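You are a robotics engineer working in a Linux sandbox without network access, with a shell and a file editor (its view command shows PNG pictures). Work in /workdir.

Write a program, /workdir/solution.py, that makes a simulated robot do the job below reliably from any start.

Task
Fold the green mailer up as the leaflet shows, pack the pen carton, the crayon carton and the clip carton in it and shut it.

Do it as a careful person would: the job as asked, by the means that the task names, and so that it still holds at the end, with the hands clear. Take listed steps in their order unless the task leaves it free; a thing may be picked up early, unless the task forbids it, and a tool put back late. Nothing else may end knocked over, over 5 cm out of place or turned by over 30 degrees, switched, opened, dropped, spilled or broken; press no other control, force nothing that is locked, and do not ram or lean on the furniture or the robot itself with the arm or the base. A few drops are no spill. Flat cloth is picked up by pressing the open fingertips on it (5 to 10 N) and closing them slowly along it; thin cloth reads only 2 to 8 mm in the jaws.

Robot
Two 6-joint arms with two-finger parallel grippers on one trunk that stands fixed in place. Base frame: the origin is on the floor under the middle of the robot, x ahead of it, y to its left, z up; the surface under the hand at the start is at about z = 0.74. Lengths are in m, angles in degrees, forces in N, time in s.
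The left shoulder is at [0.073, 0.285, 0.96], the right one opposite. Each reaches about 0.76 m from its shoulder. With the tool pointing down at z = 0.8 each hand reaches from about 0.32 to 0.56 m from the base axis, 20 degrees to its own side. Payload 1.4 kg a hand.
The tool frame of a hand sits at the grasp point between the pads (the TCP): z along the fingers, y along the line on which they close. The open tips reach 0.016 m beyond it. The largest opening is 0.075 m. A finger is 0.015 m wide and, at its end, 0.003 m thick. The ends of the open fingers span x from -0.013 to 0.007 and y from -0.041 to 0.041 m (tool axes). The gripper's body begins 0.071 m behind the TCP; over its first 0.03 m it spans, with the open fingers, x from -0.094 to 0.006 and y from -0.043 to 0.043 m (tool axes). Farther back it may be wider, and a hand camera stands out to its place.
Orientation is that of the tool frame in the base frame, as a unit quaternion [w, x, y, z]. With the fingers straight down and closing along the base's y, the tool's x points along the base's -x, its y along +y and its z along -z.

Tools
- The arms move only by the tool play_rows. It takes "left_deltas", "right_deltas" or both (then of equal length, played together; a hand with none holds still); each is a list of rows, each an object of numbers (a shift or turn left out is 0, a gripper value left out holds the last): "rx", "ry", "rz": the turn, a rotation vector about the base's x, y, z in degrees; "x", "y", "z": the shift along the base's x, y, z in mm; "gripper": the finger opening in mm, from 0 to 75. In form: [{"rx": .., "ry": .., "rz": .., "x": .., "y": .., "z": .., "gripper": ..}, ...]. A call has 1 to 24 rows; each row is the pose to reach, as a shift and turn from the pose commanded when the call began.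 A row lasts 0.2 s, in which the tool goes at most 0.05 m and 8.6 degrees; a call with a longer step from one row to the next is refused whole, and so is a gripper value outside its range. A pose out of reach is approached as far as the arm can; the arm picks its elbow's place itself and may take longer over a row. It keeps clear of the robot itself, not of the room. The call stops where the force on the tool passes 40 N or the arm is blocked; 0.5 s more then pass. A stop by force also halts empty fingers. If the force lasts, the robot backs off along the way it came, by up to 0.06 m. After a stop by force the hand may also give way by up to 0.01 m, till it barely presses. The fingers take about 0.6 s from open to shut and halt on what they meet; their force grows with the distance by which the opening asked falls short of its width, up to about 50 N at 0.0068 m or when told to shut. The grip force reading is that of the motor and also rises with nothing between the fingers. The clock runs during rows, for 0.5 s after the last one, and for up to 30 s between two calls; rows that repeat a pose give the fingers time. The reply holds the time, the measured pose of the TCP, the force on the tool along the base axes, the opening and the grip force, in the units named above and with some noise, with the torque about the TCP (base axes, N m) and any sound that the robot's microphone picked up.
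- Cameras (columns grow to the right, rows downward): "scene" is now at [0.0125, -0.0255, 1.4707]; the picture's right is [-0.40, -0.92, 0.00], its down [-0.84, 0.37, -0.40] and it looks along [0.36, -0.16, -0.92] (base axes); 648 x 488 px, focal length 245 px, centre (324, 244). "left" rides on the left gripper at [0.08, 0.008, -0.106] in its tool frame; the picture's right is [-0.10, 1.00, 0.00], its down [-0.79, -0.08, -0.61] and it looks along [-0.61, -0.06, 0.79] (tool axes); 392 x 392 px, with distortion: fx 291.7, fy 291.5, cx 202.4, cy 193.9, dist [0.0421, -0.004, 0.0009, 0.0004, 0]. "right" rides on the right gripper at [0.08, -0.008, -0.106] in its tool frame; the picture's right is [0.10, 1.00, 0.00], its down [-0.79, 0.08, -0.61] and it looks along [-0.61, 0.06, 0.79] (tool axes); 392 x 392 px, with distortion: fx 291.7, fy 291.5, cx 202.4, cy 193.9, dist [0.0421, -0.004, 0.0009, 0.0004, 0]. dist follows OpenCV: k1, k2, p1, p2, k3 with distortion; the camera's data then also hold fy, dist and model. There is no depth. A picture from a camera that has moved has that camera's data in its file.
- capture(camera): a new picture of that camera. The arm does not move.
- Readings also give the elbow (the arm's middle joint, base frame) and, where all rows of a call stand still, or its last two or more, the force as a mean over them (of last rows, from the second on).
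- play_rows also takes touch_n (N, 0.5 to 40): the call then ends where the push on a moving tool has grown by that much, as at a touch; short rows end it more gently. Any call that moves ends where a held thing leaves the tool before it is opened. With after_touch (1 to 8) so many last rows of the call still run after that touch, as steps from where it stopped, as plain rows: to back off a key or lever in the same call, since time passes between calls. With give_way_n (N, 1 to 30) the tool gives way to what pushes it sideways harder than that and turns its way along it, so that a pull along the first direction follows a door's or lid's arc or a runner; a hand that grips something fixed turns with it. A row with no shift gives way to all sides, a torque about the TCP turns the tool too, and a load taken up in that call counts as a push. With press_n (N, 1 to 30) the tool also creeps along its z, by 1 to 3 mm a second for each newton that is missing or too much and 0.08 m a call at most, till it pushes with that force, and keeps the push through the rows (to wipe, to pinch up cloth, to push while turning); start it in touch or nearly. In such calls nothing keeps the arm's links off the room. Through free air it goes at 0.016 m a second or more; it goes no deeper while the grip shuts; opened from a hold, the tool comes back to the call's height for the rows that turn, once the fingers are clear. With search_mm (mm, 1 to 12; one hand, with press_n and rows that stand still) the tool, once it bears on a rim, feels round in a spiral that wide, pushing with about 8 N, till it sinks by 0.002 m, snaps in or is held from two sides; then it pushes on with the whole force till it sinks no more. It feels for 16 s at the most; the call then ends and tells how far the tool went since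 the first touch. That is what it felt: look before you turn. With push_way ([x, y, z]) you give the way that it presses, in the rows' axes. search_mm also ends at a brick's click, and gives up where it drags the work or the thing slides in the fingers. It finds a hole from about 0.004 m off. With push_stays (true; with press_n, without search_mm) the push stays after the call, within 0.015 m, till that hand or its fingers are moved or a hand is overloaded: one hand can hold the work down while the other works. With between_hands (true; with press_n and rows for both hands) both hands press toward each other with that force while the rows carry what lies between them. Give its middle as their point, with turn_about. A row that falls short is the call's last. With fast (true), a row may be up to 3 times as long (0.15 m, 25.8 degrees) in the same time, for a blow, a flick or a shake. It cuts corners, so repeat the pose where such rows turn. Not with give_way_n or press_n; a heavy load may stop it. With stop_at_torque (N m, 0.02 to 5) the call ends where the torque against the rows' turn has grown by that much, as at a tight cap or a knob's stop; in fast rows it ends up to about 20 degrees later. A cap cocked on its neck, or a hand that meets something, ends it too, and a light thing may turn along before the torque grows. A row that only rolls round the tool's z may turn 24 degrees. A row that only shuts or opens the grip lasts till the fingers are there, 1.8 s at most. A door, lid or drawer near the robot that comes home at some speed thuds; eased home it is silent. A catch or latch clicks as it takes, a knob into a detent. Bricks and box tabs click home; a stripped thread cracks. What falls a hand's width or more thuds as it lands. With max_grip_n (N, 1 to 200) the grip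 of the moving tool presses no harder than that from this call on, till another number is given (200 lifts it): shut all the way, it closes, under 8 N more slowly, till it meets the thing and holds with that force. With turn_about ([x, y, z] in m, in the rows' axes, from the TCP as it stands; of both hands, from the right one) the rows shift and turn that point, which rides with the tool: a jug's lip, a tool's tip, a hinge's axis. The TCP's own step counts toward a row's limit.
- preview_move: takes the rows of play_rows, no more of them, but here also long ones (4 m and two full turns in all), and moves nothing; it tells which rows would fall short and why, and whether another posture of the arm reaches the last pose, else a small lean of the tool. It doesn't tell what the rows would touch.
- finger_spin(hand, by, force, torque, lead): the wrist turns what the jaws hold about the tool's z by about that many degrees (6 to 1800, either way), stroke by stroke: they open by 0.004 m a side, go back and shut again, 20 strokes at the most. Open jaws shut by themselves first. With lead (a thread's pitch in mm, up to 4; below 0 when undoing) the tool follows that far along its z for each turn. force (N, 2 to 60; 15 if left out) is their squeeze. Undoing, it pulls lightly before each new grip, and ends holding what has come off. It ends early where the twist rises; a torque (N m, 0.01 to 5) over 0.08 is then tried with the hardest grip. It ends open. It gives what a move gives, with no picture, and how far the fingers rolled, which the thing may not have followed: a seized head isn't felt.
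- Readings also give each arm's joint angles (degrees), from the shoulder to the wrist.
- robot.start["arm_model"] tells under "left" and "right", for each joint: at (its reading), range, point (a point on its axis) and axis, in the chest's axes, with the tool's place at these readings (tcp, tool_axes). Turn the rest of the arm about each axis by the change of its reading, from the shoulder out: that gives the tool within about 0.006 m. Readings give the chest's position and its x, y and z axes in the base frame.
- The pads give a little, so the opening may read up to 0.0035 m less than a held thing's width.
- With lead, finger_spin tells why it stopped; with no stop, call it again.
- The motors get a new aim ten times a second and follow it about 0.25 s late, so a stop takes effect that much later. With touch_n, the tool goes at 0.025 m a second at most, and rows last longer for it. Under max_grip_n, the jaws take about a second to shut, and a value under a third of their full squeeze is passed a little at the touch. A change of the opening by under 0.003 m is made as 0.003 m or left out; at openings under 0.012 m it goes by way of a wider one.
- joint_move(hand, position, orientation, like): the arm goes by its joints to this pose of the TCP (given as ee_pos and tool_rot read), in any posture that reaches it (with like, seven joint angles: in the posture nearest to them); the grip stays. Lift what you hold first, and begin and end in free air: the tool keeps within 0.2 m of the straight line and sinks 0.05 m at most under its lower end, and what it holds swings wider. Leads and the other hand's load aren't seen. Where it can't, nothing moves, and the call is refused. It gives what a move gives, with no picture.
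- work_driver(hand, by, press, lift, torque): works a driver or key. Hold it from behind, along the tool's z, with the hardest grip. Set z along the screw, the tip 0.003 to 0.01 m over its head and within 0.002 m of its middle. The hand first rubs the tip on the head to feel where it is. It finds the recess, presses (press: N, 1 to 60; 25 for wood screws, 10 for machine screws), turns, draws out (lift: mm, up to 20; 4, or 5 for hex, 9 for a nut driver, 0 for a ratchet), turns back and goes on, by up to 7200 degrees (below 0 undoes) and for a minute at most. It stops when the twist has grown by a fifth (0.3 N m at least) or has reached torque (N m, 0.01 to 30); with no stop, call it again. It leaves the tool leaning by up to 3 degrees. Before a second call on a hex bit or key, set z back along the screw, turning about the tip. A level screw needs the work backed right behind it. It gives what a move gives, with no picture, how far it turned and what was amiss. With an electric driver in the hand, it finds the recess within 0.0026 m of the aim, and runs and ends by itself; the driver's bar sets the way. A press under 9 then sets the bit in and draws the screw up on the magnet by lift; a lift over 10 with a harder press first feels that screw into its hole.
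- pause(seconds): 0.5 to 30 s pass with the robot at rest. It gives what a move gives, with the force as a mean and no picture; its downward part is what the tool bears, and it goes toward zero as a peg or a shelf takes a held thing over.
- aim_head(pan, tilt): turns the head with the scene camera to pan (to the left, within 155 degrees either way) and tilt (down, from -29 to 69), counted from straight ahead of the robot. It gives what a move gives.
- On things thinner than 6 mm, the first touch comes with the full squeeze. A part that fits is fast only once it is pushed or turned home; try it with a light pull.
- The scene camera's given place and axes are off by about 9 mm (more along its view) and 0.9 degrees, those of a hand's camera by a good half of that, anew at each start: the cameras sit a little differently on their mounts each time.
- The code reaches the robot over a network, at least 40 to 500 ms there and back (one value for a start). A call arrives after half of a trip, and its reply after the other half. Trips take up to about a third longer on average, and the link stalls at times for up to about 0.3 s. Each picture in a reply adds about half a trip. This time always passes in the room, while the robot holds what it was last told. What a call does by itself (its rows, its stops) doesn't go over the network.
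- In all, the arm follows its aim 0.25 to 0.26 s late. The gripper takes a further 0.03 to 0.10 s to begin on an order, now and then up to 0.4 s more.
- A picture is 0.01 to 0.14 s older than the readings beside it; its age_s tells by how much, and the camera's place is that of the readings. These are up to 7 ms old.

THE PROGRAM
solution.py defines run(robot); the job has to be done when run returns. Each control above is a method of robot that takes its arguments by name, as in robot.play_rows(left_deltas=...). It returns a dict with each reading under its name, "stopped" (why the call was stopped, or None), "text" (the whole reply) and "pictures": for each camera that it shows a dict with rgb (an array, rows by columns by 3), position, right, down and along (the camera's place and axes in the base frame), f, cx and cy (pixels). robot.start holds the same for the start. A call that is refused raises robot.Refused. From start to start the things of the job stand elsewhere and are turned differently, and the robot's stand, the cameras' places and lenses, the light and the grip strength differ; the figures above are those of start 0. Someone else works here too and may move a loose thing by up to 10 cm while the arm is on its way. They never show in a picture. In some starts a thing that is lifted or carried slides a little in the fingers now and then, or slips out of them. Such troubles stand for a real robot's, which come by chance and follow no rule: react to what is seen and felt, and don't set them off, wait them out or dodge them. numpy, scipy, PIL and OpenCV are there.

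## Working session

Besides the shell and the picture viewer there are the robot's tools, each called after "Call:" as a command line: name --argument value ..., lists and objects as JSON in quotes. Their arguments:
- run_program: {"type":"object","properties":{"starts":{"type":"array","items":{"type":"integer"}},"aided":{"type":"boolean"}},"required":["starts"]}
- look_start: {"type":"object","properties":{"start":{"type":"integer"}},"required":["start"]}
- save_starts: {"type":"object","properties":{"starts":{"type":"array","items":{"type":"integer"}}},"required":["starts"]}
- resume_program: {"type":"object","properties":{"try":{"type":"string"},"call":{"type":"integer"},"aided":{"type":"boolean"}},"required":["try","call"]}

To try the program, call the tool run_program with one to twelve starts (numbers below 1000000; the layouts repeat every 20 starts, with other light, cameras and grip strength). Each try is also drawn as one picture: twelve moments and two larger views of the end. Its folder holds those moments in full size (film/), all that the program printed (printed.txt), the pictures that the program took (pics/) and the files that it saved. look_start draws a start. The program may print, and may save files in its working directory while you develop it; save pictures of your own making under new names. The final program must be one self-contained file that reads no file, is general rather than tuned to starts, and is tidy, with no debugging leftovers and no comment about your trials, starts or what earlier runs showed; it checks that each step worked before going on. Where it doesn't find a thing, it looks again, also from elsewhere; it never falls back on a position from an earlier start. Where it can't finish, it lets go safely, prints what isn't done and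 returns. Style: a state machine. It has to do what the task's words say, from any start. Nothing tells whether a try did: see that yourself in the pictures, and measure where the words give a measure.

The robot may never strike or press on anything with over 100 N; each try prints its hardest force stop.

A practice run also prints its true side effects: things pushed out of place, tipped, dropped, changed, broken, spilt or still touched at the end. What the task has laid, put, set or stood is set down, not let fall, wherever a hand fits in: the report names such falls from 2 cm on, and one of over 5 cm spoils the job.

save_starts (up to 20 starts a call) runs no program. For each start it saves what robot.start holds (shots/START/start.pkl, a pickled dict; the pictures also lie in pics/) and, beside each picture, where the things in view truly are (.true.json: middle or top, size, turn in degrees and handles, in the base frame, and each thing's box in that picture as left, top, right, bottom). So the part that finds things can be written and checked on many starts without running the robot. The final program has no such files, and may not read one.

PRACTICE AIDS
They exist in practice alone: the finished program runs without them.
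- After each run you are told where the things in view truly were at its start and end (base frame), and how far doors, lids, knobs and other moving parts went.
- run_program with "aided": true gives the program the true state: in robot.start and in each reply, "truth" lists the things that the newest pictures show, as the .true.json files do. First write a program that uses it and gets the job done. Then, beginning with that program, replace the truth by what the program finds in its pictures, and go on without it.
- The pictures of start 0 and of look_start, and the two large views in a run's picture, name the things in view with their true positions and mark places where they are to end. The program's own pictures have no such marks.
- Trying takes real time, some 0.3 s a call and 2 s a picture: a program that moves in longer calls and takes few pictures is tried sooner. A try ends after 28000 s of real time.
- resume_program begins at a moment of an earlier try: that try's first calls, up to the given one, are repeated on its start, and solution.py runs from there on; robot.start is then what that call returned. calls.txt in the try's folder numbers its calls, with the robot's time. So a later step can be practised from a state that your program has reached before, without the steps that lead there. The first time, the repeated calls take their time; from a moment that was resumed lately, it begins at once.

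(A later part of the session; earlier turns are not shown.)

Call:
run_program --starts '[1000,1001,1002,1003,1004,1005,1006,1007,1008,1009,1010,1011]' --aided true

```text
start 1000: the program ran to its end; ended at 684 s after 516 calls; force stops 1, the hardest at 40 N; side effects: pen mailer front is still touched; pen mailer right front ear is still touched; picture: runs/096_start1000/film.png
truly, at the start (base frame, m): green mailer middle [0.251, -0.135, 0.741], turned -78.0 degrees; pen carton middle [0.467, 0.143, 0.748], turned -126.0 degrees; green mailer inside top [0.255, -0.134, 0.743], turned -78.0 degrees; crayon carton middle [0.331, 0.182, 0.748], turned -78.0 degrees; clip carton middle [0.324, -0.485, 0.749], turned -90.0 degrees; green mailer left back ear middle [0.314, 0.007, 0.741], turned to 0.0 degrees (shut 90.0, open 0.0); green mailer right wall top middle [0.29, -0.311, 0.741], turned to 0.0 degrees (shut 90.0, open 0.0); green mailer left wall top middle [0.213, 0.041, 0.741], turned to 0.0 degrees (shut 90.0, open 0.0); green mailer right inner wall middle [0.298, -0.349, 0.741], turned to 0.0 degrees (shut 90.0, open 0.0); green mailer left outer wall middle [0.222, 0.002, 0.741], turned to -0.0 degrees (shut 90.0, open 0.0); green mailer right outer wall middle [0.281, -0.272, 0.741], turned to -0.0 degrees (shut 90.0, open 0.0); green mailer right back ear middle [0.368, -0.238, 0.741], turned to 0.0 degrees (shut 90.0, open 0.0); green mailer left inner wall middle [0.205, 0.079, 0.741], turned to 0.0 degrees (shut 90.0, open 0.0); green mailer left lid wing middle [0.406, 0.02, 0.741], turned to 0.0 degrees (shut 90.0, open 0.0); green mailer right lid wing middle [0.457, -0.212, 0.741], turned to 0.0 degrees (shut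 90.0, open 0.0); green mailer right front ear middle [0.189, -0.277, 0.741], turned to -0.0 degrees (shut 90.0, open 0.0)
truly, at the end (base frame, m): green mailer middle [0.383, -0.044, 0.741], turned -91.0 degrees; pen carton middle [0.502, 0.177, 0.748], turned -116.0 degrees; green mailer inside top [0.387, -0.044, 0.743], turned -91.0 degrees; crayon carton middle [0.406, 0.254, 0.748], turned -15.0 degrees; clip carton middle [0.324, -0.485, 0.749], turned -90.0 degrees; green mailer right front ear middle [0.325, -0.118, 0.777], turned to 172.0 degrees (shut 90.0, open 0.0); green mailer left front ear middle [0.332, 0.08, 0.777], turned to 17.5 degrees (shut 90.0, open 0.0); green mailer left wall top middle [0.386, 0.136, 0.742], turned to -0.1 degrees (shut 90.0, open 0.0); green mailer left outer wall middle [0.385, 0.096, 0.742], turned to 0.1 degrees (shut 90.0, open 0.0); green mailer front wall middle [0.322, -0.043, 0.777], turned to 82.7 degrees (shut 90.0, open 0.0); green mailer left inner wall middle [0.386, 0.175, 0.742], turned to -0.1 degrees (shut 90.0, open 0.0); green mailer right outer wall middle [0.382, -0.184, 0.742], turned to 0.1 degrees (shut 90.0, open 0.0); green mailer left back ear middle [0.462, 0.08, 0.77], turned to -0.5 degrees (shut 90.0, open 0.0); green mailer right wall top middle [0.381, -0.224, 0.742], turned to -0.0 degrees (shut 90.0, open 0.0); green mailer right back ear middle [0.458, -0.17, 0.771], turned to 0.9 degrees (shut 90.0, open 0.0); green mailer right inner wall middle [0.381, -0.263, 0.742], turned to -0.1 degrees (shut 90.0, open 0.0)
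truly, parts that move: green mailer left back ear turns from 90 (shut) to 0 (open) degrees: 0 at the start, -1.2 to 0.7 on the way, -0.5 at the end; green mailer right wall top turns from 90 (shut) to 0 (open) degrees: 0 at the start, 0 to 0 on the way, -0 at the end; green mailer left wall top turns from 90 (shut) to 0 (open) degrees: 0 at the start, -0.1 to 0.2 on the way, -0.1 at the end; green mailer right inner wall turns from 90 (shut) to 0 (open) degrees: 0 at the start, -0.1 to 0 on the way, -0.1 at the end; green mailer left outer wall turns from 90 (shut) to 0 (open) degrees: -0 at the start, -0 to 1.4 on the way, 0.1 at the end; green mailer right outer wall turns from 90 (shut) to 0 (open) degrees: -0 at the start, -0 to 1.2 on the way, 0.1 at the end; green mailer right back ear turns from 90 (shut) to 0 (open) degrees: 0 at the start, -2.3 to 1.4 on the way, 0.9 at the end; green mailer left inner wall turns from 90 (shut) to 0 (open) degrees: 0 at the start, -0.1 to 0.2 on the way, -0.1 at the end
Trouble in "crease walls": the blank will not slide
Trouble in "crease walls": a move was broken off: stopped in row 12 (left hand): the force on the tool passed its limit at 40 N (the readings are from after the stop); th
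Trouble in "ears": the left front ear will not come between the fingers
Trouble in "ears": the left front ear will not come between the fingers
Trouble in "ears": the left front ear will not come between the fingers
END of patience
END 516 fw=83 lfe=18 rfe=172 @383,-44,-1

start 1001: the program ran to its end; ended at 830 s after 573 calls; force stops 0; side effects: pen mailer front is still touched; pen mailer right front ear is still touched; picture: runs/096_start1001/film.png
truly, at the start (base frame, m): green mailer middle [0.28, -0.107, 0.741], turned -89.0 degrees; pen carton middle [0.502, 0.19, 0.748], turned -73.0 degrees; green mailer inside top [0.284, -0.107, 0.743], turned -89.0 degrees; crayon carton middle [0.33, 0.23, 0.748], turned -109.0 degrees; clip carton middle [0.299, -0.44, 0.749], turned -89.0 degrees; green mailer left inner wall middle [0.274, 0.112, 0.741], turned to 0.0 degrees (shut 90.0, open 0.0); green mailer left wall top middle [0.275, 0.073, 0.741], turned to 0.0 degrees (shut 90.0, open 0.0); green mailer left outer wall middle [0.276, 0.033, 0.741], turned to -0.0 degrees (shut 90.0, open 0.0); green mailer right outer wall middle [0.283, -0.247, 0.741], turned to -0.0 degrees (shut 90.0, open 0.0); green mailer right wall top middle [0.284, -0.287, 0.741], turned to 0.0 degrees (shut 90.0, open 0.0); green mailer right back ear middle [0.375, -0.23, 0.741], turned to 0.0 degrees (shut 90.0, open 0.0); green mailer right inner wall middle [0.285, -0.326, 0.741], turned to 0.0 degrees (shut 90.0, open 0.0); green mailer left front ear middle [0.185, 0.016, 0.741], turned to -0.0 degrees (shut 90.0, open 0.0); green mailer left back ear middle [0.368, 0.021, 0.741], turned to 0.0 degrees (shut 90.0, open 0.0); green mailer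 right front ear middle [0.191, -0.234, 0.741], turned to -0.0 degrees (shut 90.0, open 0.0); green mailer back wall middle [0.373, -0.104, 0.741], turned to -0.0 degrees (shut 90.0, open 0.0)
truly, at the end (base frame, m): green mailer middle [0.387, -0.032, 0.741], turned -88.0 degrees; pen carton middle [0.502, 0.19, 0.748], turned -73.0 degrees; green mailer inside top [0.391, -0.032, 0.743], turned -88.0 degrees; crayon carton middle [0.339, 0.279, 0.748], turned -85.0 degrees; clip carton middle [0.299, -0.44, 0.749], turned -89.0 degrees; green mailer right front ear middle [0.333, -0.109, 0.777], turned to 172.0 degrees (shut 90.0, open 0.0); green mailer left front ear middle [0.331, 0.09, 0.777], turned to 20.6 degrees (shut 90.0, open 0.0); green mailer left wall top middle [0.38, 0.148, 0.742], turned to -0.1 degrees (shut 90.0, open 0.0); green mailer left outer wall middle [0.382, 0.108, 0.742], turned to 0.1 degrees (shut 90.0, open 0.0); green mailer front wall middle [0.327, -0.034, 0.778], turned to 83.5 degrees (shut 90.0, open 0.0); green mailer left inner wall middle [0.379, 0.187, 0.742], turned to -0.1 degrees (shut 90.0, open 0.0); green mailer right outer wall middle [0.393, -0.172, 0.742], turned to 0.1 degrees (shut 90.0, open 0.0); green mailer right wall top middle [0.394, -0.212, 0.742], turned to -0.0 degrees (shut 90.0, open 0.0); green mailer left back ear middle [0.458, 0.096, 0.771], turned to -0.8 degrees (shut 90.0, open 0.0); green mailer right back ear middle [0.467, -0.154, 0.771], turned to 0.8 degrees (shut 90.0, open 0.0); green mailer right inner wall middle [0.396, -0.251, 0.742], turned to -0.1 degrees (shut 90.0, open 0.0)
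truly, parts that move: green mailer left inner wall turns from 90 (shut) to 0 (open) degrees: 0 at the start, -0.1 to 0.1 on the way, -0.1 at the end; green mailer left wall top turns from 90 (shut) to 0 (open) degrees: 0 at the start, -0.1 to 0.1 on the way, -0.1 at the end; green mailer left outer wall turns from 90 (shut) to 0 (open) degrees: -0 at the start, -0 to 1.5 on the way, 0.1 at the end; green mailer right outer wall turns from 90 (shut) to 0 (open) degrees: -0 at the start, -0 to 1.4 on the way, 0.1 at the end; green mailer right wall top turns from 90 (shut) to 0 (open) degrees: 0 at the start, 0 to 0 on the way, -0 at the end; green mailer right back ear turns from 90 (shut) to 0 (open) degrees: 0 at the start, -2.3 to 1.4 on the way, 0.8 at the end; green mailer right inner wall turns from 90 (shut) to 0 (open) degrees: 0 at the start, -0.1 to 0 on the way, -0.1 at the end; green mailer left front ear turns from 90 (shut) to 0 (open) degrees: -0 at the start, -46.5 to 28.7 on the way, 20.6 at the end
Trouble in "front wall": the front wall stands at only 19 degrees
Trouble in "ears": the left front ear will not come between the fingers
Trouble in "ears": the left front ear will not come between the fingers
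Trouble in "ears": the left front ear will not come between the fingers
Trouble in "ears": the left front ear will not come between the fingers
END of patience
END 573 fw=84 lfe=21 rfe=172 @387,-32,2

start 1002: the program ran to its end; ended at 815 s after 565 calls; force stops 0; side effects: pen mailer front is still touched; pen mailer right front ear is still touched; picture: runs/096_start1002/film.png
truly, at the start (base frame, m): green mailer middle [0.311, 0.058, 0.741], turned -81.0 degrees; pen carton middle [0.519, 0.326, 0.748], turned -116.0 degrees; green mailer inside top [0.315, 0.059, 0.743], turned -81.0 degrees; crayon carton middle [0.382, 0.364, 0.748], turned -89.0 degrees; clip carton middle [0.38, -0.29, 0.749], turned -87.0 degrees; green mailer right front ear middle [0.241, -0.081, 0.741], turned to -0.0 degrees (shut 90.0, open 0.0); green mailer right outer wall middle [0.334, -0.08, 0.741], turned to -0.0 degrees (shut 90.0, open 0.0); green mailer right wall top middle [0.34, -0.119, 0.741], turned to 0.0 degrees (shut 90.0, open 0.0); green mailer front wall middle [0.219, 0.043, 0.741], turned to 0.0 degrees (shut 90.0, open 0.0); green mailer right inner wall middle [0.347, -0.158, 0.741], turned to 0.0 degrees (shut 90.0, open 0.0); green mailer right back ear middle [0.422, -0.05, 0.741], turned to 0.0 degrees (shut 90.0, open 0.0); green mailer left inner wall middle [0.275, 0.274, 0.741], turned to 0.0 degrees (shut 90.0, open 0.0); green mailer left wall top middle [0.281, 0.235, 0.741], turned to 0.0 degrees (shut 90.0, open 0.0); green mailer left outer wall middle [0.288, 0.196, 0.741], turned to -0.0 degrees (shut 90.0, open 0.0); green mailer left back ear middle [0.38, 0.197, 0.741], turned to 0.0 degrees (shut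 90.0, open 0.0); green mailer back wall middle [0.402, 0.073, 0.741], turned to -0.0 degrees (shut 90.0, open 0.0)
truly, at the end (base frame, m): green mailer middle [0.364, 0.059, 0.741], turned -87.0 degrees; pen carton middle [0.519, 0.326, 0.748], turned -116.0 degrees; green mailer inside top [0.368, 0.059, 0.743], turned -87.0 degrees; crayon carton middle [0.405, 0.374, 0.748], turned -63.0 degrees; clip carton middle [0.38, -0.29, 0.749], turned -87.0 degrees; green mailer right front ear middle [0.31, -0.019, 0.777], turned to 172.0 degrees (shut 90.0, open 0.0); green mailer left front ear middle [0.305, 0.18, 0.777], turned to 15.9 degrees (shut 90.0, open 0.0); green mailer left wall top middle [0.356, 0.238, 0.742], turned to -0.0 degrees (shut 90.0, open 0.0); green mailer left outer wall middle [0.358, 0.199, 0.742], turned to 0.0 degrees (shut 90.0, open 0.0); green mailer front wall middle [0.303, 0.056, 0.777], turned to 83.1 degrees (shut 90.0, open 0.0); green mailer left inner wall middle [0.354, 0.277, 0.742], turned to -0.0 degrees (shut 90.0, open 0.0); green mailer right outer wall middle [0.371, -0.081, 0.742], turned to 0.0 degrees (shut 90.0, open 0.0); green mailer right wall top middle [0.372, -0.121, 0.742], turned to 0.1 degrees (shut 90.0, open 0.0); green mailer left back ear middle [0.434, 0.187, 0.771], turned to -0.9 degrees (shut 90.0, open 0.0); green mailer right back ear middle [0.445, -0.063, 0.771], turned to 0.9 degrees (shut 90.0, open 0.0); green mailer right inner wall middle [0.374, -0.16, 0.742], turned to 0.1 degrees (shut 90.0, open 0.0)
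truly, parts that move: green mailer right front ear turns from 90 (shut) to 0 (open) degrees: -0 at the start, -62 to 172 on the way, 172 at the end; green mailer right outer wall turns from 90 (shut) to 0 (open) degrees: -0 at the start, -0 to 1.7 on the way, 0 at the end; green mailer right wall top turns from 90 (shut) to 0 (open) degrees: 0 at the start, 0 to 0.3 on the way, 0.1 at the end; green mailer front wall turns from 90 (shut) to 0 (open) degrees: 0 at the start, 0 to 155.9 on the way, 83.1 at the end; green mailer right inner wall turns from 90 (shut) to 0 (open) degrees: 0 at the start, 0 to 0.2 on the way, 0.1 at the end; green mailer right back ear turns from 90 (shut) to 0 (open) degrees: 0 at the start, -2.2 to 1.5 on the way, 0.9 at the end; green mailer left inner wall turns from 90 (shut) to 0 (open) degrees: 0 at the start, 0 to 0 on the way, -0 at the end; green mailer left wall top turns from 90 (shut) to 0 (open) degrees: 0 at the start, 0 to 0 on the way, -0 at the end
Trouble in "crease walls": the blank will not slide
Trouble in "ears": the left front ear will not come between the fingers
Trouble in "ears": the left front ear will not come between the fingers
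Trouble in "ears": the left front ear will not come between the fingers
Trouble in "ears": the left front ear will not come between the fingers
END of patience
END 565 fw=83 lfe=16 rfe=172 @364,59,3

start 1003: the program ran to its end; ended at 716 s after 527 calls; force stops 1, the hardest at 40 N; side effects: pen mailer front is still touched; pen mailer right front ear is still touched; picture: runs/096_start1003/film.png
truly, at the start (base frame, m): green mailer middle [0.359, 0.006, 0.741], turned -87.0 degrees; pen carton middle [0.6, 0.289, 0.748], turned -71.0 degrees; green mailer inside top [0.363, 0.006, 0.743], turned -87.0 degrees; crayon carton middle [0.398, 0.34, 0.748], turned -80.0 degrees; clip carton middle [0.422, -0.344, 0.749], turned -72.0 degrees; green mailer right front ear middle [0.275, -0.124, 0.741], turned to -0.0 degrees (shut 90.0, open 0.0); green mailer right outer wall middle [0.367, -0.134, 0.741], turned to -0.0 degrees (shut 90.0, open 0.0); green mailer right wall top middle [0.369, -0.174, 0.741], turned to 0.0 degrees (shut 90.0, open 0.0); green mailer front wall middle [0.266, 0.001, 0.741], turned to -0.0 degrees (shut 90.0, open 0.0); green mailer right inner wall middle [0.371, -0.213, 0.741], turned to 0.0 degrees (shut 90.0, open 0.0); green mailer right back ear middle [0.458, -0.114, 0.741], turned to 0.0 degrees (shut 90.0, open 0.0); green mailer back wall middle [0.452, 0.011, 0.741], turned to -0.0 degrees (shut 90.0, open 0.0); green mailer left front ear middle [0.261, 0.126, 0.741], turned to -0.0 degrees (shut 90.0, open 0.0); green mailer right lid wing middle [0.549, -0.103, 0.741], turned to 0.0 degrees (shut 90.0, open 0.0); green mailer left outer wall middle [0.351, 0.146, 0.741], turned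 to -0.0 degrees (shut 90.0, open 0.0); green mailer lid middle [0.543, 0.016, 0.741], turned to -0.0 degrees (shut 90.0, open 0.0)
truly, at the end (base frame, m): green mailer middle [0.37, 0.004, 0.741], turned -90.0 degrees; pen carton middle [0.6, 0.289, 0.748], turned -71.0 degrees; green mailer inside top [0.374, 0.004, 0.743], turned -90.0 degrees; crayon carton middle [0.398, 0.34, 0.748], turned -80.0 degrees; clip carton middle [0.422, -0.344, 0.749], turned -72.0 degrees; green mailer right front ear middle [0.312, -0.071, 0.777], turned to 172.0 degrees (shut 90.0, open 0.0); green mailer left front ear middle [0.316, 0.128, 0.777], turned to 16.3 degrees (shut 90.0, open 0.0); green mailer left wall top middle [0.37, 0.184, 0.742], turned to -0.1 degrees (shut 90.0, open 0.0); green mailer left outer wall middle [0.37, 0.144, 0.742], turned to 0.1 degrees (shut 90.0, open 0.0); green mailer front wall middle [0.309, 0.004, 0.777], turned to 82.2 degrees (shut 90.0, open 0.0); green mailer left inner wall middle [0.37, 0.223, 0.742], turned to -0.1 degrees (shut 90.0, open 0.0); green mailer right outer wall middle [0.37, -0.136, 0.742], turned to 0.1 degrees (shut 90.0, open 0.0); green mailer right wall top middle [0.37, -0.176, 0.742], turned to -0.0 degrees (shut 90.0, open 0.0); green mailer left back ear middle [0.447, 0.129, 0.77], turned to -0.9 degrees (shut 90.0, open 0.0); green mailer right back ear middle [0.447, -0.121, 0.77], turned to 0.8 degrees (shut 90.0, open 0.0); green mailer right inner wall middle [0.37, -0.215, 0.742], turned to -0.0 degrees (shut 90.0, open 0.0)
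truly, parts that move: green mailer right front ear turns from 90 (shut) to 0 (open) degrees: -0 at the start, -63.2 to 172 on the way, 172 at the end; green mailer right outer wall turns from 90 (shut) to 0 (open) degrees: -0 at the start, -0 to 1.2 on the way, 0.1 at the end; green mailer right wall top turns from 90 (shut) to 0 (open) degrees: 0 at the start, 0 to 0 on the way, -0 at the end; green mailer front wall turns from 90 (shut) to 0 (open) degrees: -0 at the start, -0 to 156.7 on the way, 82.2 at the end; green mailer right inner wall turns from 90 (shut) to 0 (open) degrees: 0 at the start, 0 to 0 on the way, -0 at the end; green mailer right back ear turns from 90 (shut) to 0 (open) degrees: 0 at the start, -2 to 1.4 on the way, 0.8 at the end; green mailer back wall turns from 90 (shut) to 0 (open) degrees: -0 at the start, -0.3 to 135.7 on the way, 54.2 at the end; green mailer left front ear turns from 90 (shut) to 0 (open) degrees: -0 at the start, -63.2 to 28.1 on the way, 16.3 at the end
Trouble in "crease walls": a move was broken off: stopped in row 5 (right hand): the force on the tool passed its limit at 40 N (the readings are from after the stop); th
Trouble in "ears": the left front ear will not come between the fingers
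Trouble in "ears": the left front ear will not come between the fingers
Trouble in "ears": the left front ear will not come between the fingers
Trouble in "ears": the left front ear will not come between the fingers
END of patience
END 527 fw=82 lfe=16 rfe=172 @370,4,0

start 1004: the program ran to its end; ended at 678 s after 508 calls; force stops 0; side effects: none; picture: runs/096_start1004/film.png
truly, at the start (base frame, m): green mailer middle [0.368, 0.064, 0.741], turned -85.0 degrees; pen carton middle [0.608, 0.336, 0.748], turned -65.0 degrees; green mailer inside top [0.372, 0.064, 0.743], turned -85.0 degrees; crayon carton middle [0.433, 0.381, 0.748], turned -100.0 degrees; clip carton middle [0.434, -0.289, 0.749], turned -73.0 degrees; green mailer right front ear middle [0.289, -0.069, 0.741], turned to -0.0 degrees (shut 90.0, open 0.0); green mailer front wall middle [0.276, 0.055, 0.741], turned to 0.0 degrees (shut 90.0, open 0.0); green mailer right outer wall middle [0.381, -0.076, 0.741], turned to -0.0 degrees (shut 90.0, open 0.0); green mailer right wall top middle [0.385, -0.115, 0.741], turned to 0.0 degrees (shut 90.0, open 0.0); green mailer right inner wall middle [0.389, -0.154, 0.741], turned to 0.0 degrees (shut 90.0, open 0.0); green mailer left wall top middle [0.351, 0.243, 0.741], turned to 0.0 degrees (shut 90.0, open 0.0); green mailer left inner wall middle [0.347, 0.282, 0.741], turned to 0.0 degrees (shut 90.0, open 0.0); green mailer left outer wall middle [0.355, 0.203, 0.741], turned to -0.0 degrees (shut 90.0, open 0.0); green mailer left front ear middle [0.265, 0.18, 0.741], turned to -0.0 degrees (shut 90.0, open 0.0); green mailer right back ear middle [0.471, -0.052, 0.741], turned to 0.0 degrees (shut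 90.0, open 0.0); green mailer back wall middle [0.461, 0.073, 0.741], turned to -0.0 degrees (shut 90.0, open 0.0)
truly, at the end (base frame, m): green mailer middle [0.359, 0.066, 0.742], turned -91.0 degrees; pen carton middle [0.608, 0.336, 0.748], turned -65.0 degrees; green mailer inside top [0.363, 0.066, 0.743], turned -91.0 degrees; crayon carton middle [0.433, 0.381, 0.748], turned -100.0 degrees; clip carton middle [0.434, -0.289, 0.749], turned -73.0 degrees; green mailer right inner wall middle [0.357, -0.153, 0.742], turned to -0.0 degrees (shut 90.0, open 0.0); green mailer left inner wall middle [0.361, 0.285, 0.742], turned to -0.1 degrees (shut 90.0, open 0.0); green mailer left front ear middle [0.307, 0.191, 0.778], turned to 19.6 degrees (shut 90.0, open 0.0); green mailer left wall top middle [0.361, 0.246, 0.742], turned to -0.1 degrees (shut 90.0, open 0.0); green mailer right wall top middle [0.357, -0.114, 0.742], turned to -0.0 degrees (shut 90.0, open 0.0); green mailer left outer wall middle [0.361, 0.206, 0.742], turned to 0.1 degrees (shut 90.0, open 0.0); green mailer right outer wall middle [0.358, -0.074, 0.742], turned to 0.0 degrees (shut 90.0, open 0.0); green mailer right front ear middle [0.32, -0.027, 0.78], turned to 103.7 degrees (shut 90.0, open 0.0); green mailer right lid wing middle [0.487, -0.053, 0.847], turned to 19.0 degrees (shut 90.0, open 0.0); green mailer right back ear middle [0.434, -0.06, 0.771], turned to 0.9 degrees (shut 90.0, open 0.0); green mailer left back ear middle [0.437, 0.191, 0.77], turned to -1.0 degrees (shut 90.0, open 0.0)
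truly, parts that move: green mailer right front ear turns from 90 (shut) to 0 (open) degrees: -0 at the start, -60.2 to 172 on the way, 103.7 at the end; green mailer front wall turns from 90 (shut) to 0 (open) degrees: 0 at the start, 0 to 156.1 on the way, 80.8 at the end; green mailer right outer wall turns from 90 (shut) to 0 (open) degrees: -0 at the start, -0 to 1.6 on the way, 0 at the end; green mailer right wall top turns from 90 (shut) to 0 (open) degrees: 0 at the start, 0 to 0 on the way, -0 at the end; green mailer right inner wall turns from 90 (shut) to 0 (open) degrees: 0 at the start, -0.1 to 0 on the way, -0 at the end; green mailer left wall top turns from 90 (shut) to 0 (open) degrees: 0 at the start, -0.1 to 0 on the way, -0.1 at the end; green mailer left inner wall turns from 90 (shut) to 0 (open) degrees: 0 at the start, -0.1 to 0 on the way, -0.1 at the end; green mailer left outer wall turns from 90 (shut) to 0 (open) degrees: -0 at the start, -0 to 1.3 on the way, 0.1 at the end
Trouble in "ears": the left front ear will not come between the fingers
Trouble in "ears": the left front ear will not come between the fingers
Trouble in "ears": the left front ear will not come between the fingers
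Trouble in "ears": the left front ear will not come between the fingers
Not done: the left side wall is not locked; the right side wall is not locked; the pen carton is not packed; the crayon carton is not packed; the clip carton is not packe
END 508

start 1005: the program ran to its end; ended at 621 s after 478 calls; force stops 0; side effects: none; picture: runs/096_start1005/film.png
truly, at the start (base frame, m): green mailer middle [0.351, -0.099, 0.741], turned -91.0 degrees; pen carton middle [0.555, 0.154, 0.748], turned -116.0 degrees; green mailer inside top [0.355, -0.1, 0.743], turned -91.0 degrees; crayon carton middle [0.366, 0.229, 0.748], turned -93.0 degrees; clip carton middle [0.36, -0.447, 0.749], turned -84.0 degrees; green mailer right outer wall middle [0.348, -0.239, 0.741], turned to -0.0 degrees (shut 90.0, open 0.0); green mailer right wall top middle [0.348, -0.279, 0.741], turned to 0.0 degrees (shut 90.0, open 0.0); green mailer right front ear middle [0.257, -0.223, 0.741], turned to -0.0 degrees (shut 90.0, open 0.0); green mailer right inner wall middle [0.347, -0.319, 0.741], turned to 0.0 degrees (shut 90.0, open 0.0); green mailer right back ear middle [0.44, -0.226, 0.741], turned to 0.0 degrees (shut 90.0, open 0.0); green mailer front wall middle [0.258, -0.098, 0.741], turned to 0.0 degrees (shut 90.0, open 0.0); yellow t-shirt middle [0.478, 0.529, 0.772], its own corners (two of the hem, then the upper outer ends) [[0.399, 0.525, 0.741], [0.471, 0.533, 0.741], [0.527, 0.431, 0.741], [0.423, 0.606, 0.741]], the middle of its top edge [0.562, 0.507, 0.745], 21% lying open; green mailer back wall middle [0.444, -0.101, 0.741], turned to -0.0 degrees (shut 90.0, open 0.0); green mailer right lid wing middle [0.533, -0.222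, 0.741], turned to 0.0 degrees (shut 90.0, open 0.0); green mailer lid middle [0.535, -0.103, 0.741], turned to -0.0 degrees (shut 90.0, open 0.0); green mailer left front ear middle [0.261, 0.027, 0.741], turned to -0.0 degrees (shut 90.0, open 0.0)
truly, at the end (base frame, m): green mailer middle [0.376, -0.027, 0.741], turned -89.0 degrees; pen carton middle [0.558, 0.185, 0.748], turned -118.0 degrees; green mailer inside top [0.38, -0.027, 0.743], turned -89.0 degrees; crayon carton middle [0.377, 0.278, 0.748], turned -83.0 degrees; clip carton middle [0.36, -0.447, 0.749], turned -84.0 degrees; green mailer left inner wall middle [0.372, 0.192, 0.742], turned to -0.1 degrees (shut 90.0, open 0.0); green mailer right inner wall middle [0.38, -0.246, 0.742], turned to -0.0 degrees (shut 90.0, open 0.0); green mailer left wall top middle [0.373, 0.153, 0.742], turned to -0.1 degrees (shut 90.0, open 0.0); green mailer right front ear middle [0.326, -0.151, 0.777], turned to 19.3 degrees (shut 90.0, open 0.0); green mailer right wall top middle [0.379, -0.206, 0.742], turned to -0.0 degrees (shut 90.0, open 0.0); green mailer left front ear middle [0.301, 0.094, 0.775], turned to -27.1 degrees (shut 90.0, open 0.0); green mailer left outer wall middle [0.373, 0.113, 0.742], turned to 0.2 degrees (shut 90.0, open 0.0); green mailer right outer wall middle [0.379, -0.167, 0.742], turned to 0.1 degrees (shut 90.0, open 0.0); green mailer left back ear middle [0.451, 0.1, 0.77], turned to -1.0 degrees (shut 90.0, open 0.0); green mailer left lid wing middle [0.512, 0.095, 0.839], turned to 0.2 degrees (shut 90.0, open 0.0); green mailer right back ear middle [0.455, -0.15, 0.77], turned to 0.9 degrees (shut 90.0, open 0.0)
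truly, parts that move: green mailer right outer wall turns from 90 (shut) to 0 (open) degrees: -0 at the start, -0 to 1.3 on the way, 0.1 at the end; green mailer right wall top turns from 90 (shut) to 0 (open) degrees: 0 at the start, 0 to 0 on the way, -0 at the end; green mailer right front ear turns from 90 (shut) to 0 (open) degrees: -0 at the start, -56.8 to 28.6 on the way, 19.3 at the end; green mailer right inner wall turns from 90 (shut) to 0 (open) degrees: 0 at the start, 0 to 0 on the way, -0 at the end; green mailer right back ear turns from 90 (shut) to 0 (open) degrees: 0 at the start, -2 to 1.4 on the way, 0.9 at the end; green mailer front wall turns from 90 (shut) to 0 (open) degrees: 0 at the start, 0 to 155 on the way, 82.8 at the end; green mailer back wall turns from 90 (shut) to 0 (open) degrees: -0 at the start, -0.1 to 135.7 on the way, 53.7 at the end; green mailer right lid wing turns from 90 (shut) to 0 (open) degrees: 0 at the start, 0 to 38 on the way, 17 at the end
Trouble in "ears": the right front ear will not come between the fingers
Trouble in "ears": the right front ear will not come between the fingers
Trouble in "ears": the right front ear will not come between the fingers
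Trouble in "ears": the right front ear will not come between the fingers
Not done: the left side wall is not locked; the right side wall is not locked; the pen carton is not packed; the crayon carton is not packed; the clip carton is not packe
END 478

start 1006: the program ran to its end; ended at 656 s after 519 calls; force stops 0; side effects: pen mailer front is still touched; picture: runs/096_start1006/film.png
truly, at the start (base frame, m): green mailer middle [0.314, -0.077, 0.741], turned -109.0 degrees; pen carton middle [0.561, 0.159, 0.748], turned -116.0 degrees; green mailer inside top [0.318, -0.079, 0.743], turned -109.0 degrees; crayon carton middle [0.385, 0.24, 0.748], turned -90.0 degrees; clip carton middle [0.375, -0.431, 0.749], turned -88.0 degrees; green mailer left front ear middle [0.269, 0.071, 0.741], turned to -0.0 degrees (shut 90.0, open 0.0); green mailer left outer wall middle [0.36, 0.055, 0.741], turned to -0.0 degrees (shut 90.0, open 0.0); green mailer right back ear middle [0.359, -0.226, 0.741], turned to 0.0 degrees (shut 90.0, open 0.0); green mailer left wall top middle [0.373, 0.092, 0.741], turned to 0.0 degrees (shut 90.0, open 0.0); green mailer front wall middle [0.226, -0.047, 0.741], turned to 0.0 degrees (shut 90.0, open 0.0); green mailer right outer wall middle [0.268, -0.21, 0.741], turned to -0.0 degrees (shut 90.0, open 0.0); green mailer left inner wall middle [0.386, 0.129, 0.741], turned to 0.0 degrees (shut 90.0, open 0.0); green mailer right wall top middle [0.255, -0.247, 0.741], turned to 0.0 degrees (shut 90.0, open 0.0); green mailer back wall middle [0.402, -0.108, 0.741], turned to -0.0 degrees (shut 90.0, open 0.0); green mailer right lid wing middle [0.448, -0.251, 0.741], turned to 0.0 degrees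 (shut 90.0, open 0.0); green mailer right inner wall middle [0.242, -0.284, 0.741], turned to 0.0 degrees (shut 90.0, open 0.0)
truly, at the end (base frame, m): green mailer middle [0.389, -0.024, 0.741], turned -88.0 degrees; pen carton middle [0.555, 0.171, 0.748], turned -124.0 degrees; green mailer inside top [0.393, -0.024, 0.743], turned -88.0 degrees; crayon carton middle [0.379, 0.283, 0.748], turned -100.0 degrees; clip carton middle [0.375, -0.431, 0.749], turned -88.0 degrees; green mailer right front ear middle [0.339, -0.15, 0.777], turned to 16.6 degrees (shut 90.0, open 0.0); green mailer left front ear middle [0.314, 0.097, 0.775], turned to -21.2 degrees (shut 90.0, open 0.0); green mailer front wall middle [0.327, -0.026, 0.777], turned to 82.1 degrees (shut 90.0, open 0.0); green mailer right wall top middle [0.395, -0.203, 0.742], turned to -0.0 degrees (shut 90.0, open 0.0); green mailer right outer wall middle [0.393, -0.164, 0.742], turned to 0.0 degrees (shut 90.0, open 0.0); green mailer right inner wall middle [0.396, -0.243, 0.742], turned to -0.0 degrees (shut 90.0, open 0.0); green mailer left outer wall middle [0.384, 0.116, 0.742], turned to 0.1 degrees (shut 90.0, open 0.0); green mailer right back ear middle [0.469, -0.146, 0.771], turned to 0.9 degrees (shut 90.0, open 0.0); green mailer left wall top middle [0.383, 0.156, 0.742], turned to -0.1 degrees (shut 90.0, open 0.0); green mailer left back ear middle [0.461, 0.104, 0.77], turned to -1.0 degrees (shut 90.0, open 0.0); green mailer back wall middle [0.466, -0.021, 0.772], turned to 56.1 degrees (shut 90.0, open 0.0)
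truly, parts that move: green mailer left front ear turns from 90 (shut) to 0 (open) degrees: -0 at the start, -47.8 to 0.4 on the way, -21.2 at the end; green mailer left outer wall turns from 90 (shut) to 0 (open) degrees: -0 at the start, -0 to 1.2 on the way, 0.1 at the end; green mailer right back ear turns from 90 (shut) to 0 (open) degrees: 0 at the start, -1.6 to 1.5 on the way, 0.9 at the end; green mailer left wall top turns from 90 (shut) to 0 (open) degrees: 0 at the start, -0.1 to 0.1 on the way, -0.1 at the end; green mailer front wall turns from 90 (shut) to 0 (open) degrees: 0 at the start, 0 to 152.3 on the way, 82.1 at the end; green mailer right outer wall turns from 90 (shut) to 0 (open) degrees: -0 at the start, -0 to 1.3 on the way, 0 at the end; green mailer left inner wall turns from 90 (shut) to 0 (open) degrees: 0 at the start, -0.1 to 0 on the way, -0.1 at the end; green mailer right wall top turns from 90 (shut) to 0 (open) degrees: 0 at the start, 0 to 0 on the way, -0 at the end
Trouble in "crease walls": the blank will not slide
Trouble in "ears": the right front ear will not come between the fingers
Trouble in "ears": the right front ear will not come between the fingers
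Trouble in "ears": the right front ear will not come between the fingers
Trouble in "ears": the right front ear will not come between the fingers
END of patience
END 519 bw=56 fw=82 lfe=-21 rfe=17 @389,-24,2

start 1007: the program ran to its end; ended at 763 s after 467 calls; force stops 0; side effects: none; picture: runs/096_start1007/film.png
truly, at the start (base frame, m): green mailer middle [0.343, -0.058, 0.741], turned -88.0 degrees; pen carton middle [0.587, 0.24, 0.748], turned -112.0 degrees; green mailer inside top [0.347, -0.058, 0.743], turned -88.0 degrees; crayon carton middle [0.41, 0.269, 0.748], turned -100.0 degrees; clip carton middle [0.397, -0.392, 0.749], turned -79.0 degrees; green mailer left front ear middle [0.247, 0.064, 0.741], turned to -0.0 degrees (shut 90.0, open 0.0); green mailer left outer wall middle [0.338, 0.082, 0.741], turned to -0.0 degrees (shut 90.0, open 0.0); green mailer left wall top middle [0.337, 0.122, 0.741], turned to 0.0 degrees (shut 90.0, open 0.0); green mailer front wall middle [0.25, -0.061, 0.741], turned to -0.0 degrees (shut 90.0, open 0.0); green mailer left inner wall middle [0.335, 0.161, 0.741], turned to 0.0 degrees (shut 90.0, open 0.0); green mailer right front ear middle [0.255, -0.186, 0.741], turned to -0.0 degrees (shut 90.0, open 0.0); green mailer right outer wall middle [0.347, -0.198, 0.741], turned to -0.0 degrees (shut 90.0, open 0.0); green mailer left back ear middle [0.43, 0.07, 0.741], turned to 0.0 degrees (shut 90.0, open 0.0); green mailer right wall top middle [0.349, -0.238, 0.741], turned to 0.0 degrees (shut 90.0, open 0.0); green mailer back wall middle [0.436, -0.055, 0.741], turned to -0.0 degrees (shut 90.0, open 0.0); green mailer right back ear middle [0.438, -0.18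, 0.741], turned to 0.0 degrees (shut 90.0, open 0.0)
truly, at the end (base frame, m): green mailer middle [0.376, -0.027, 0.741], turned -88.0 degrees; pen carton middle [0.587, 0.24, 0.748], turned -112.0 degrees; green mailer inside top [0.38, -0.027, 0.743], turned -88.0 degrees; crayon carton middle [0.412, 0.28, 0.748], turned -100.0 degrees; clip carton middle [0.397, -0.392, 0.749], turned -79.0 degrees; green mailer left inner wall middle [0.367, 0.192, 0.742], turned to -0.1 degrees (shut 90.0, open 0.0); green mailer right inner wall middle [0.385, -0.246, 0.742], turned to -0.1 degrees (shut 90.0, open 0.0); green mailer right front ear middle [0.327, -0.153, 0.777], turned to 18.9 degrees (shut 90.0, open 0.0); green mailer left wall top middle [0.369, 0.152, 0.742], turned to -0.1 degrees (shut 90.0, open 0.0); green mailer right wall top middle [0.384, -0.207, 0.742], turned to -0.1 degrees (shut 90.0, open 0.0); green mailer left front ear middle [0.295, 0.09, 0.774], turned to -34.1 degrees (shut 90.0, open 0.0); green mailer left outer wall middle [0.37, 0.113, 0.742], turned to 0.2 degrees (shut 90.0, open 0.0); green mailer right outer wall middle [0.382, -0.167, 0.742], turned to 0.1 degrees (shut 90.0, open 0.0); green mailer left lid wing middle [0.498, 0.097, 0.848], turned to 0.1 degrees (shut 90.0, open 0.0); green mailer left back ear middle [0.445, 0.101, 0.772], turned to -1.0 degrees (shut 90.0, open 0.0); green mailer right lid wing middle [0.501, -0.14, 0.853], turned to 17.6 degrees (shut 90.0, open 0.0)
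truly, parts that move: green mailer left front ear turns from 90 (shut) to 0 (open) degrees: -0 at the start, -68.5 to 0.4 on the way, -34.1 at the end; green mailer left outer wall turns from 90 (shut) to 0 (open) degrees: -0 at the start, -0 to 1 on the way, 0.2 at the end; green mailer left wall top turns from 90 (shut) to 0 (open) degrees: 0 at the start, -0.1 to 0 on the way, -0.1 at the end; green mailer front wall turns from 90 (shut) to 0 (open) degrees: -0 at the start, -0 to 158.7 on the way, 80.4 at the end; green mailer left inner wall turns from 90 (shut) to 0 (open) degrees: 0 at the start, -0.1 to 0 on the way, -0.1 at the end; green mailer right front ear turns from 90 (shut) to 0 (open) degrees: -0 at the start, -68.5 to 27.3 on the way, 18.9 at the end; green mailer right outer wall turns from 90 (shut) to 0 (open) degrees: -0 at the start, -0 to 1.3 on the way, 0.1 at the end; green mailer left back ear turns from 90 (shut) to 0 (open) degrees: 0 at the start, -1.4 to 0.2 on the way, -1 at the end
Trouble in "ears": the right front ear will not come between the fingers
Trouble in "ears": the right front ear will not come between the fingers
Trouble in "ears": the right front ear will not come between the fingers
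Trouble in "ears": the right front ear will not come between the fingers
Not done: the left side wall is not locked; the right side wall is not locked; the pen carton is not packed; the crayon carton is not packed; the clip carton is not packe
END 467

start 1008: the program ran to its end; ended at 725 s after 515 calls; force stops 0; side effects: none; picture: runs/096_start1008/film.png
truly, at the start (base frame, m): green mailer middle [0.373, -0.047, 0.741], turned -86.0 degrees; pen carton middle [0.566, 0.187, 0.748], turned -64.0 degrees; green mailer inside top [0.377, -0.047, 0.743], turned -86.0 degrees; crayon carton middle [0.404, 0.281, 0.748], turned -97.0 degrees; clip carton middle [0.422, -0.38, 0.749], turned -116.0 degrees; green mailer right outer wall middle [0.383, -0.187, 0.741], turned to -0.0 degrees (shut 90.0, open 0.0); green mailer left inner wall middle [0.357, 0.172, 0.741], turned to 0.0 degrees (shut 90.0, open 0.0); green mailer right wall top middle [0.386, -0.226, 0.741], turned to 0.0 degrees (shut 90.0, open 0.0); green mailer right front ear middle [0.291, -0.179, 0.741], turned to -0.0 degrees (shut 90.0, open 0.0); green mailer left wall top middle [0.36, 0.132, 0.741], turned to 0.0 degrees (shut 90.0, open 0.0); green mailer right inner wall middle [0.389, -0.265, 0.741], turned to 0.0 degrees (shut 90.0, open 0.0); green mailer left outer wall middle [0.363, 0.093, 0.741], turned to -0.0 degrees (shut 90.0, open 0.0); green mailer right back ear middle [0.473, -0.165, 0.741], turned to 0.0 degrees (shut 90.0, open 0.0); green mailer front wall middle [0.28, -0.054, 0.741], turned to 0.0 degrees (shut 90.0, open 0.0); green mailer left front ear middle [0.272, 0.071, 0.741], turned to -0.0 degrees (shut 90.0, open 0.0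); green mailer left back ear middle [0.455, 0.085, 0.741], turned to 0.0 degrees (shut 90.0, open 0.0)
truly, at the end (base frame, m): green mailer middle [0.378, -0.047, 0.741], turned -93.0 degrees; pen carton middle [0.567, 0.187, 0.748], turned -64.0 degrees; green mailer inside top [0.382, -0.047, 0.743], turned -93.0 degrees; crayon carton middle [0.404, 0.281, 0.748], turned -97.0 degrees; clip carton middle [0.422, -0.38, 0.749], turned -116.0 degrees; green mailer left inner wall middle [0.391, 0.172, 0.742], turned to -0.1 degrees (shut 90.0, open 0.0); green mailer right inner wall middle [0.366, -0.265, 0.742], turned to -0.1 degrees (shut 90.0, open 0.0); green mailer left front ear middle [0.33, 0.08, 0.777], turned to 17.0 degrees (shut 90.0, open 0.0); green mailer left wall top middle [0.388, 0.133, 0.742], turned to -0.1 degrees (shut 90.0, open 0.0); green mailer right wall top middle [0.368, -0.226, 0.742], turned to -0.1 degrees (shut 90.0, open 0.0); green mailer left outer wall middle [0.386, 0.093, 0.742], turned to 0.1 degrees (shut 90.0, open 0.0); green mailer right outer wall middle [0.37, -0.186, 0.742], turned to 0.1 degrees (shut 90.0, open 0.0); green mailer right front ear middle [0.334, -0.138, 0.78], turned to 103.7 degrees (shut 90.0, open 0.0); green mailer right lid wing middle [0.501, -0.172, 0.847], turned to 17.4 degrees (shut 90.0, open 0.0); green mailer right back ear middle [0.447, -0.176, 0.771], turned to 0.8 degrees (shut 90.0, open 0.0); green mailer left back ear middle [0.462, 0.074, 0.77], turned to -0.8 degrees (shut 90.0, open 0.0)
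truly, parts that move: green mailer right outer wall turns from 90 (shut) to 0 (open) degrees: -0 at the start, -0 to 1.6 on the way, 0.1 at the end; green mailer left inner wall turns from 90 (shut) to 0 (open) degrees: 0 at the start, -0.1 to 0 on the way, -0.1 at the end; green mailer right wall top turns from 90 (shut) to 0 (open) degrees: 0 at the start, -0.1 to 0 on the way, -0.1 at the end; green mailer right front ear turns from 90 (shut) to 0 (open) degrees: -0 at the start, -50.8 to 172 on the way, 103.7 at the end; green mailer left wall top turns from 90 (shut) to 0 (open) degrees: 0 at the start, -0.1 to 0 on the way, -0.1 at the end; green mailer right inner wall turns from 90 (shut) to 0 (open) degrees: 0 at the start, -0.1 to 0 on the way, -0.1 at the end; green mailer left outer wall turns from 90 (shut) to 0 (open) degrees: -0 at the start, -0 to 1.7 on the way, 0.1 at the end; green mailer right back ear turns from 90 (shut) to 0 (open) degrees: 0 at the start, -3 to 1.5 on the way, 0.8 at the end
Trouble in "ears": the left front ear will not come between the fingers
Trouble in "ears": the left front ear will not come between the fingers
Trouble in "ears": the left front ear will not come between the fingers
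Trouble in "ears": the left front ear will not come between the fingers
Not done: the left side wall is not locked; the right side wall is not locked; the pen carton is not packed; the crayon carton is not packed; the clip carton is not packe
END 515

start 1009: the program ran to its end; ended at 908 s after 560 calls; force stops 0; side effects: pen mailer front is still touched; pen mailer right front ear is still touched; picture: runs/096_start1009/film.png
truly, at the start (base frame, m): green mailer middle [0.443, -0.155, 0.741], turned -96.0 degrees; pen carton middle [0.658, 0.149, 0.748], turned -81.0 degrees; green mailer inside top [0.447, -0.155, 0.743], turned -96.0 degrees; crayon carton middle [0.446, 0.18, 0.748], turned -109.0 degrees; clip carton middle [0.455, -0.49, 0.749], turned -90.0 degrees; green mailer left front ear middle [0.364, -0.021, 0.741], turned to -0.0 degrees (shut 90.0, open 0.0); green mailer right front ear middle [0.34, -0.27, 0.741], turned to -0.0 degrees (shut 90.0, open 0.0); green mailer front wall middle [0.351, -0.146, 0.741], turned to 0.0 degrees (shut 90.0, open 0.0); green mailer right outer wall middle [0.43, -0.294, 0.741], turned to -0.0 degrees (shut 90.0, open 0.0); green mailer left wall top middle [0.461, 0.024, 0.741], turned to 0.0 degrees (shut 90.0, open 0.0); green mailer left outer wall middle [0.457, -0.015, 0.741], turned to -0.0 degrees (shut 90.0, open 0.0); green mailer left inner wall middle [0.464, 0.063, 0.741], turned to 0.0 degrees (shut 90.0, open 0.0); green mailer right wall top middle [0.426, -0.334, 0.741], turned to 0.0 degrees (shut 90.0, open 0.0); green mailer right inner wall middle [0.422, -0.373, 0.741], turned to 0.0 degrees (shut 90.0, open 0.0); green mailer right back ear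 middle [0.522, -0.288, 0.741], turned to 0.0 degrees (shut 90.0, open 0.0); green mailer back wall middle [0.536, -0.164, 0.741], turned to -0.0 degrees (shut 90.0, open 0.0)
truly, at the end (base frame, m): green mailer middle [0.372, -0.036, 0.741], turned -89.0 degrees; pen carton middle [0.66, 0.149, 0.748], turned -79.0 degrees; green mailer inside top [0.376, -0.036, 0.743], turned -89.0 degrees; crayon carton middle [0.428, 0.274, 0.748], turned -102.0 degrees; clip carton middle [0.455, -0.49, 0.749], turned -90.0 degrees; green mailer right front ear middle [0.316, -0.112, 0.777], turned to 172.0 degrees (shut 90.0, open 0.0); green mailer left front ear middle [0.315, 0.087, 0.777], turned to 16.3 degrees (shut 90.0, open 0.0); green mailer left wall top middle [0.368, 0.144, 0.742], turned to -0.1 degrees (shut 90.0, open 0.0); green mailer left outer wall middle [0.369, 0.104, 0.742], turned to 0.1 degrees (shut 90.0, open 0.0); green mailer front wall middle [0.311, -0.037, 0.777], turned to 82.0 degrees (shut 90.0, open 0.0); green mailer left inner wall middle [0.366, 0.183, 0.742], turned to -0.1 degrees (shut 90.0, open 0.0); green mailer right outer wall middle [0.376, -0.176, 0.742], turned to 0.1 degrees (shut 90.0, open 0.0); green mailer left back ear middle [0.444, 0.091, 0.771], turned to -0.7 degrees (shut 90.0, open 0.0); green mailer right wall top middle [0.377, -0.216, 0.742], turned to -0.1 degrees (shut 90.0, open 0.0); green mailer right back ear middle [0.45, -0.159, 0.771], turned to 0.7 degrees (shut 90.0, open 0.0); green mailer right inner wall middle [0.378, -0.255, 0.742], turned to -0.1 degrees (shut 90.0, open 0.0)
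truly, parts that move: green mailer left front ear turns from 90 (shut) to 0 (open) degrees: -0 at the start, -71.4 to 28.9 on the way, 16.3 at the end; green mailer right front ear turns from 90 (shut) to 0 (open) degrees: -0 at the start, -71.4 to 172 on the way, 172 at the end; green mailer front wall turns from 90 (shut) to 0 (open) degrees: 0 at the start, 0 to 159.5 on the way, 82 at the end; green mailer right outer wall turns from 90 (shut) to 0 (open) degrees: -0 at the start, -0.1 to 1.9 on the way, 0.1 at the end; green mailer left wall top turns from 90 (shut) to 0 (open) degrees: 0 at the start, -0.1 to 0.1 on the way, -0.1 at the end; green mailer left outer wall turns from 90 (shut) to 0 (open) degrees: -0 at the start, -0 to 2 on the way, 0.1 at the end; green mailer left inner wall turns from 90 (shut) to 0 (open) degrees: 0 at the start, -0.1 to 0 on the way, -0.1 at the end; green mailer right wall top turns from 90 (shut) to 0 (open) degrees: 0 at the start, -0.1 to 0 on the way, -0.1 at the end
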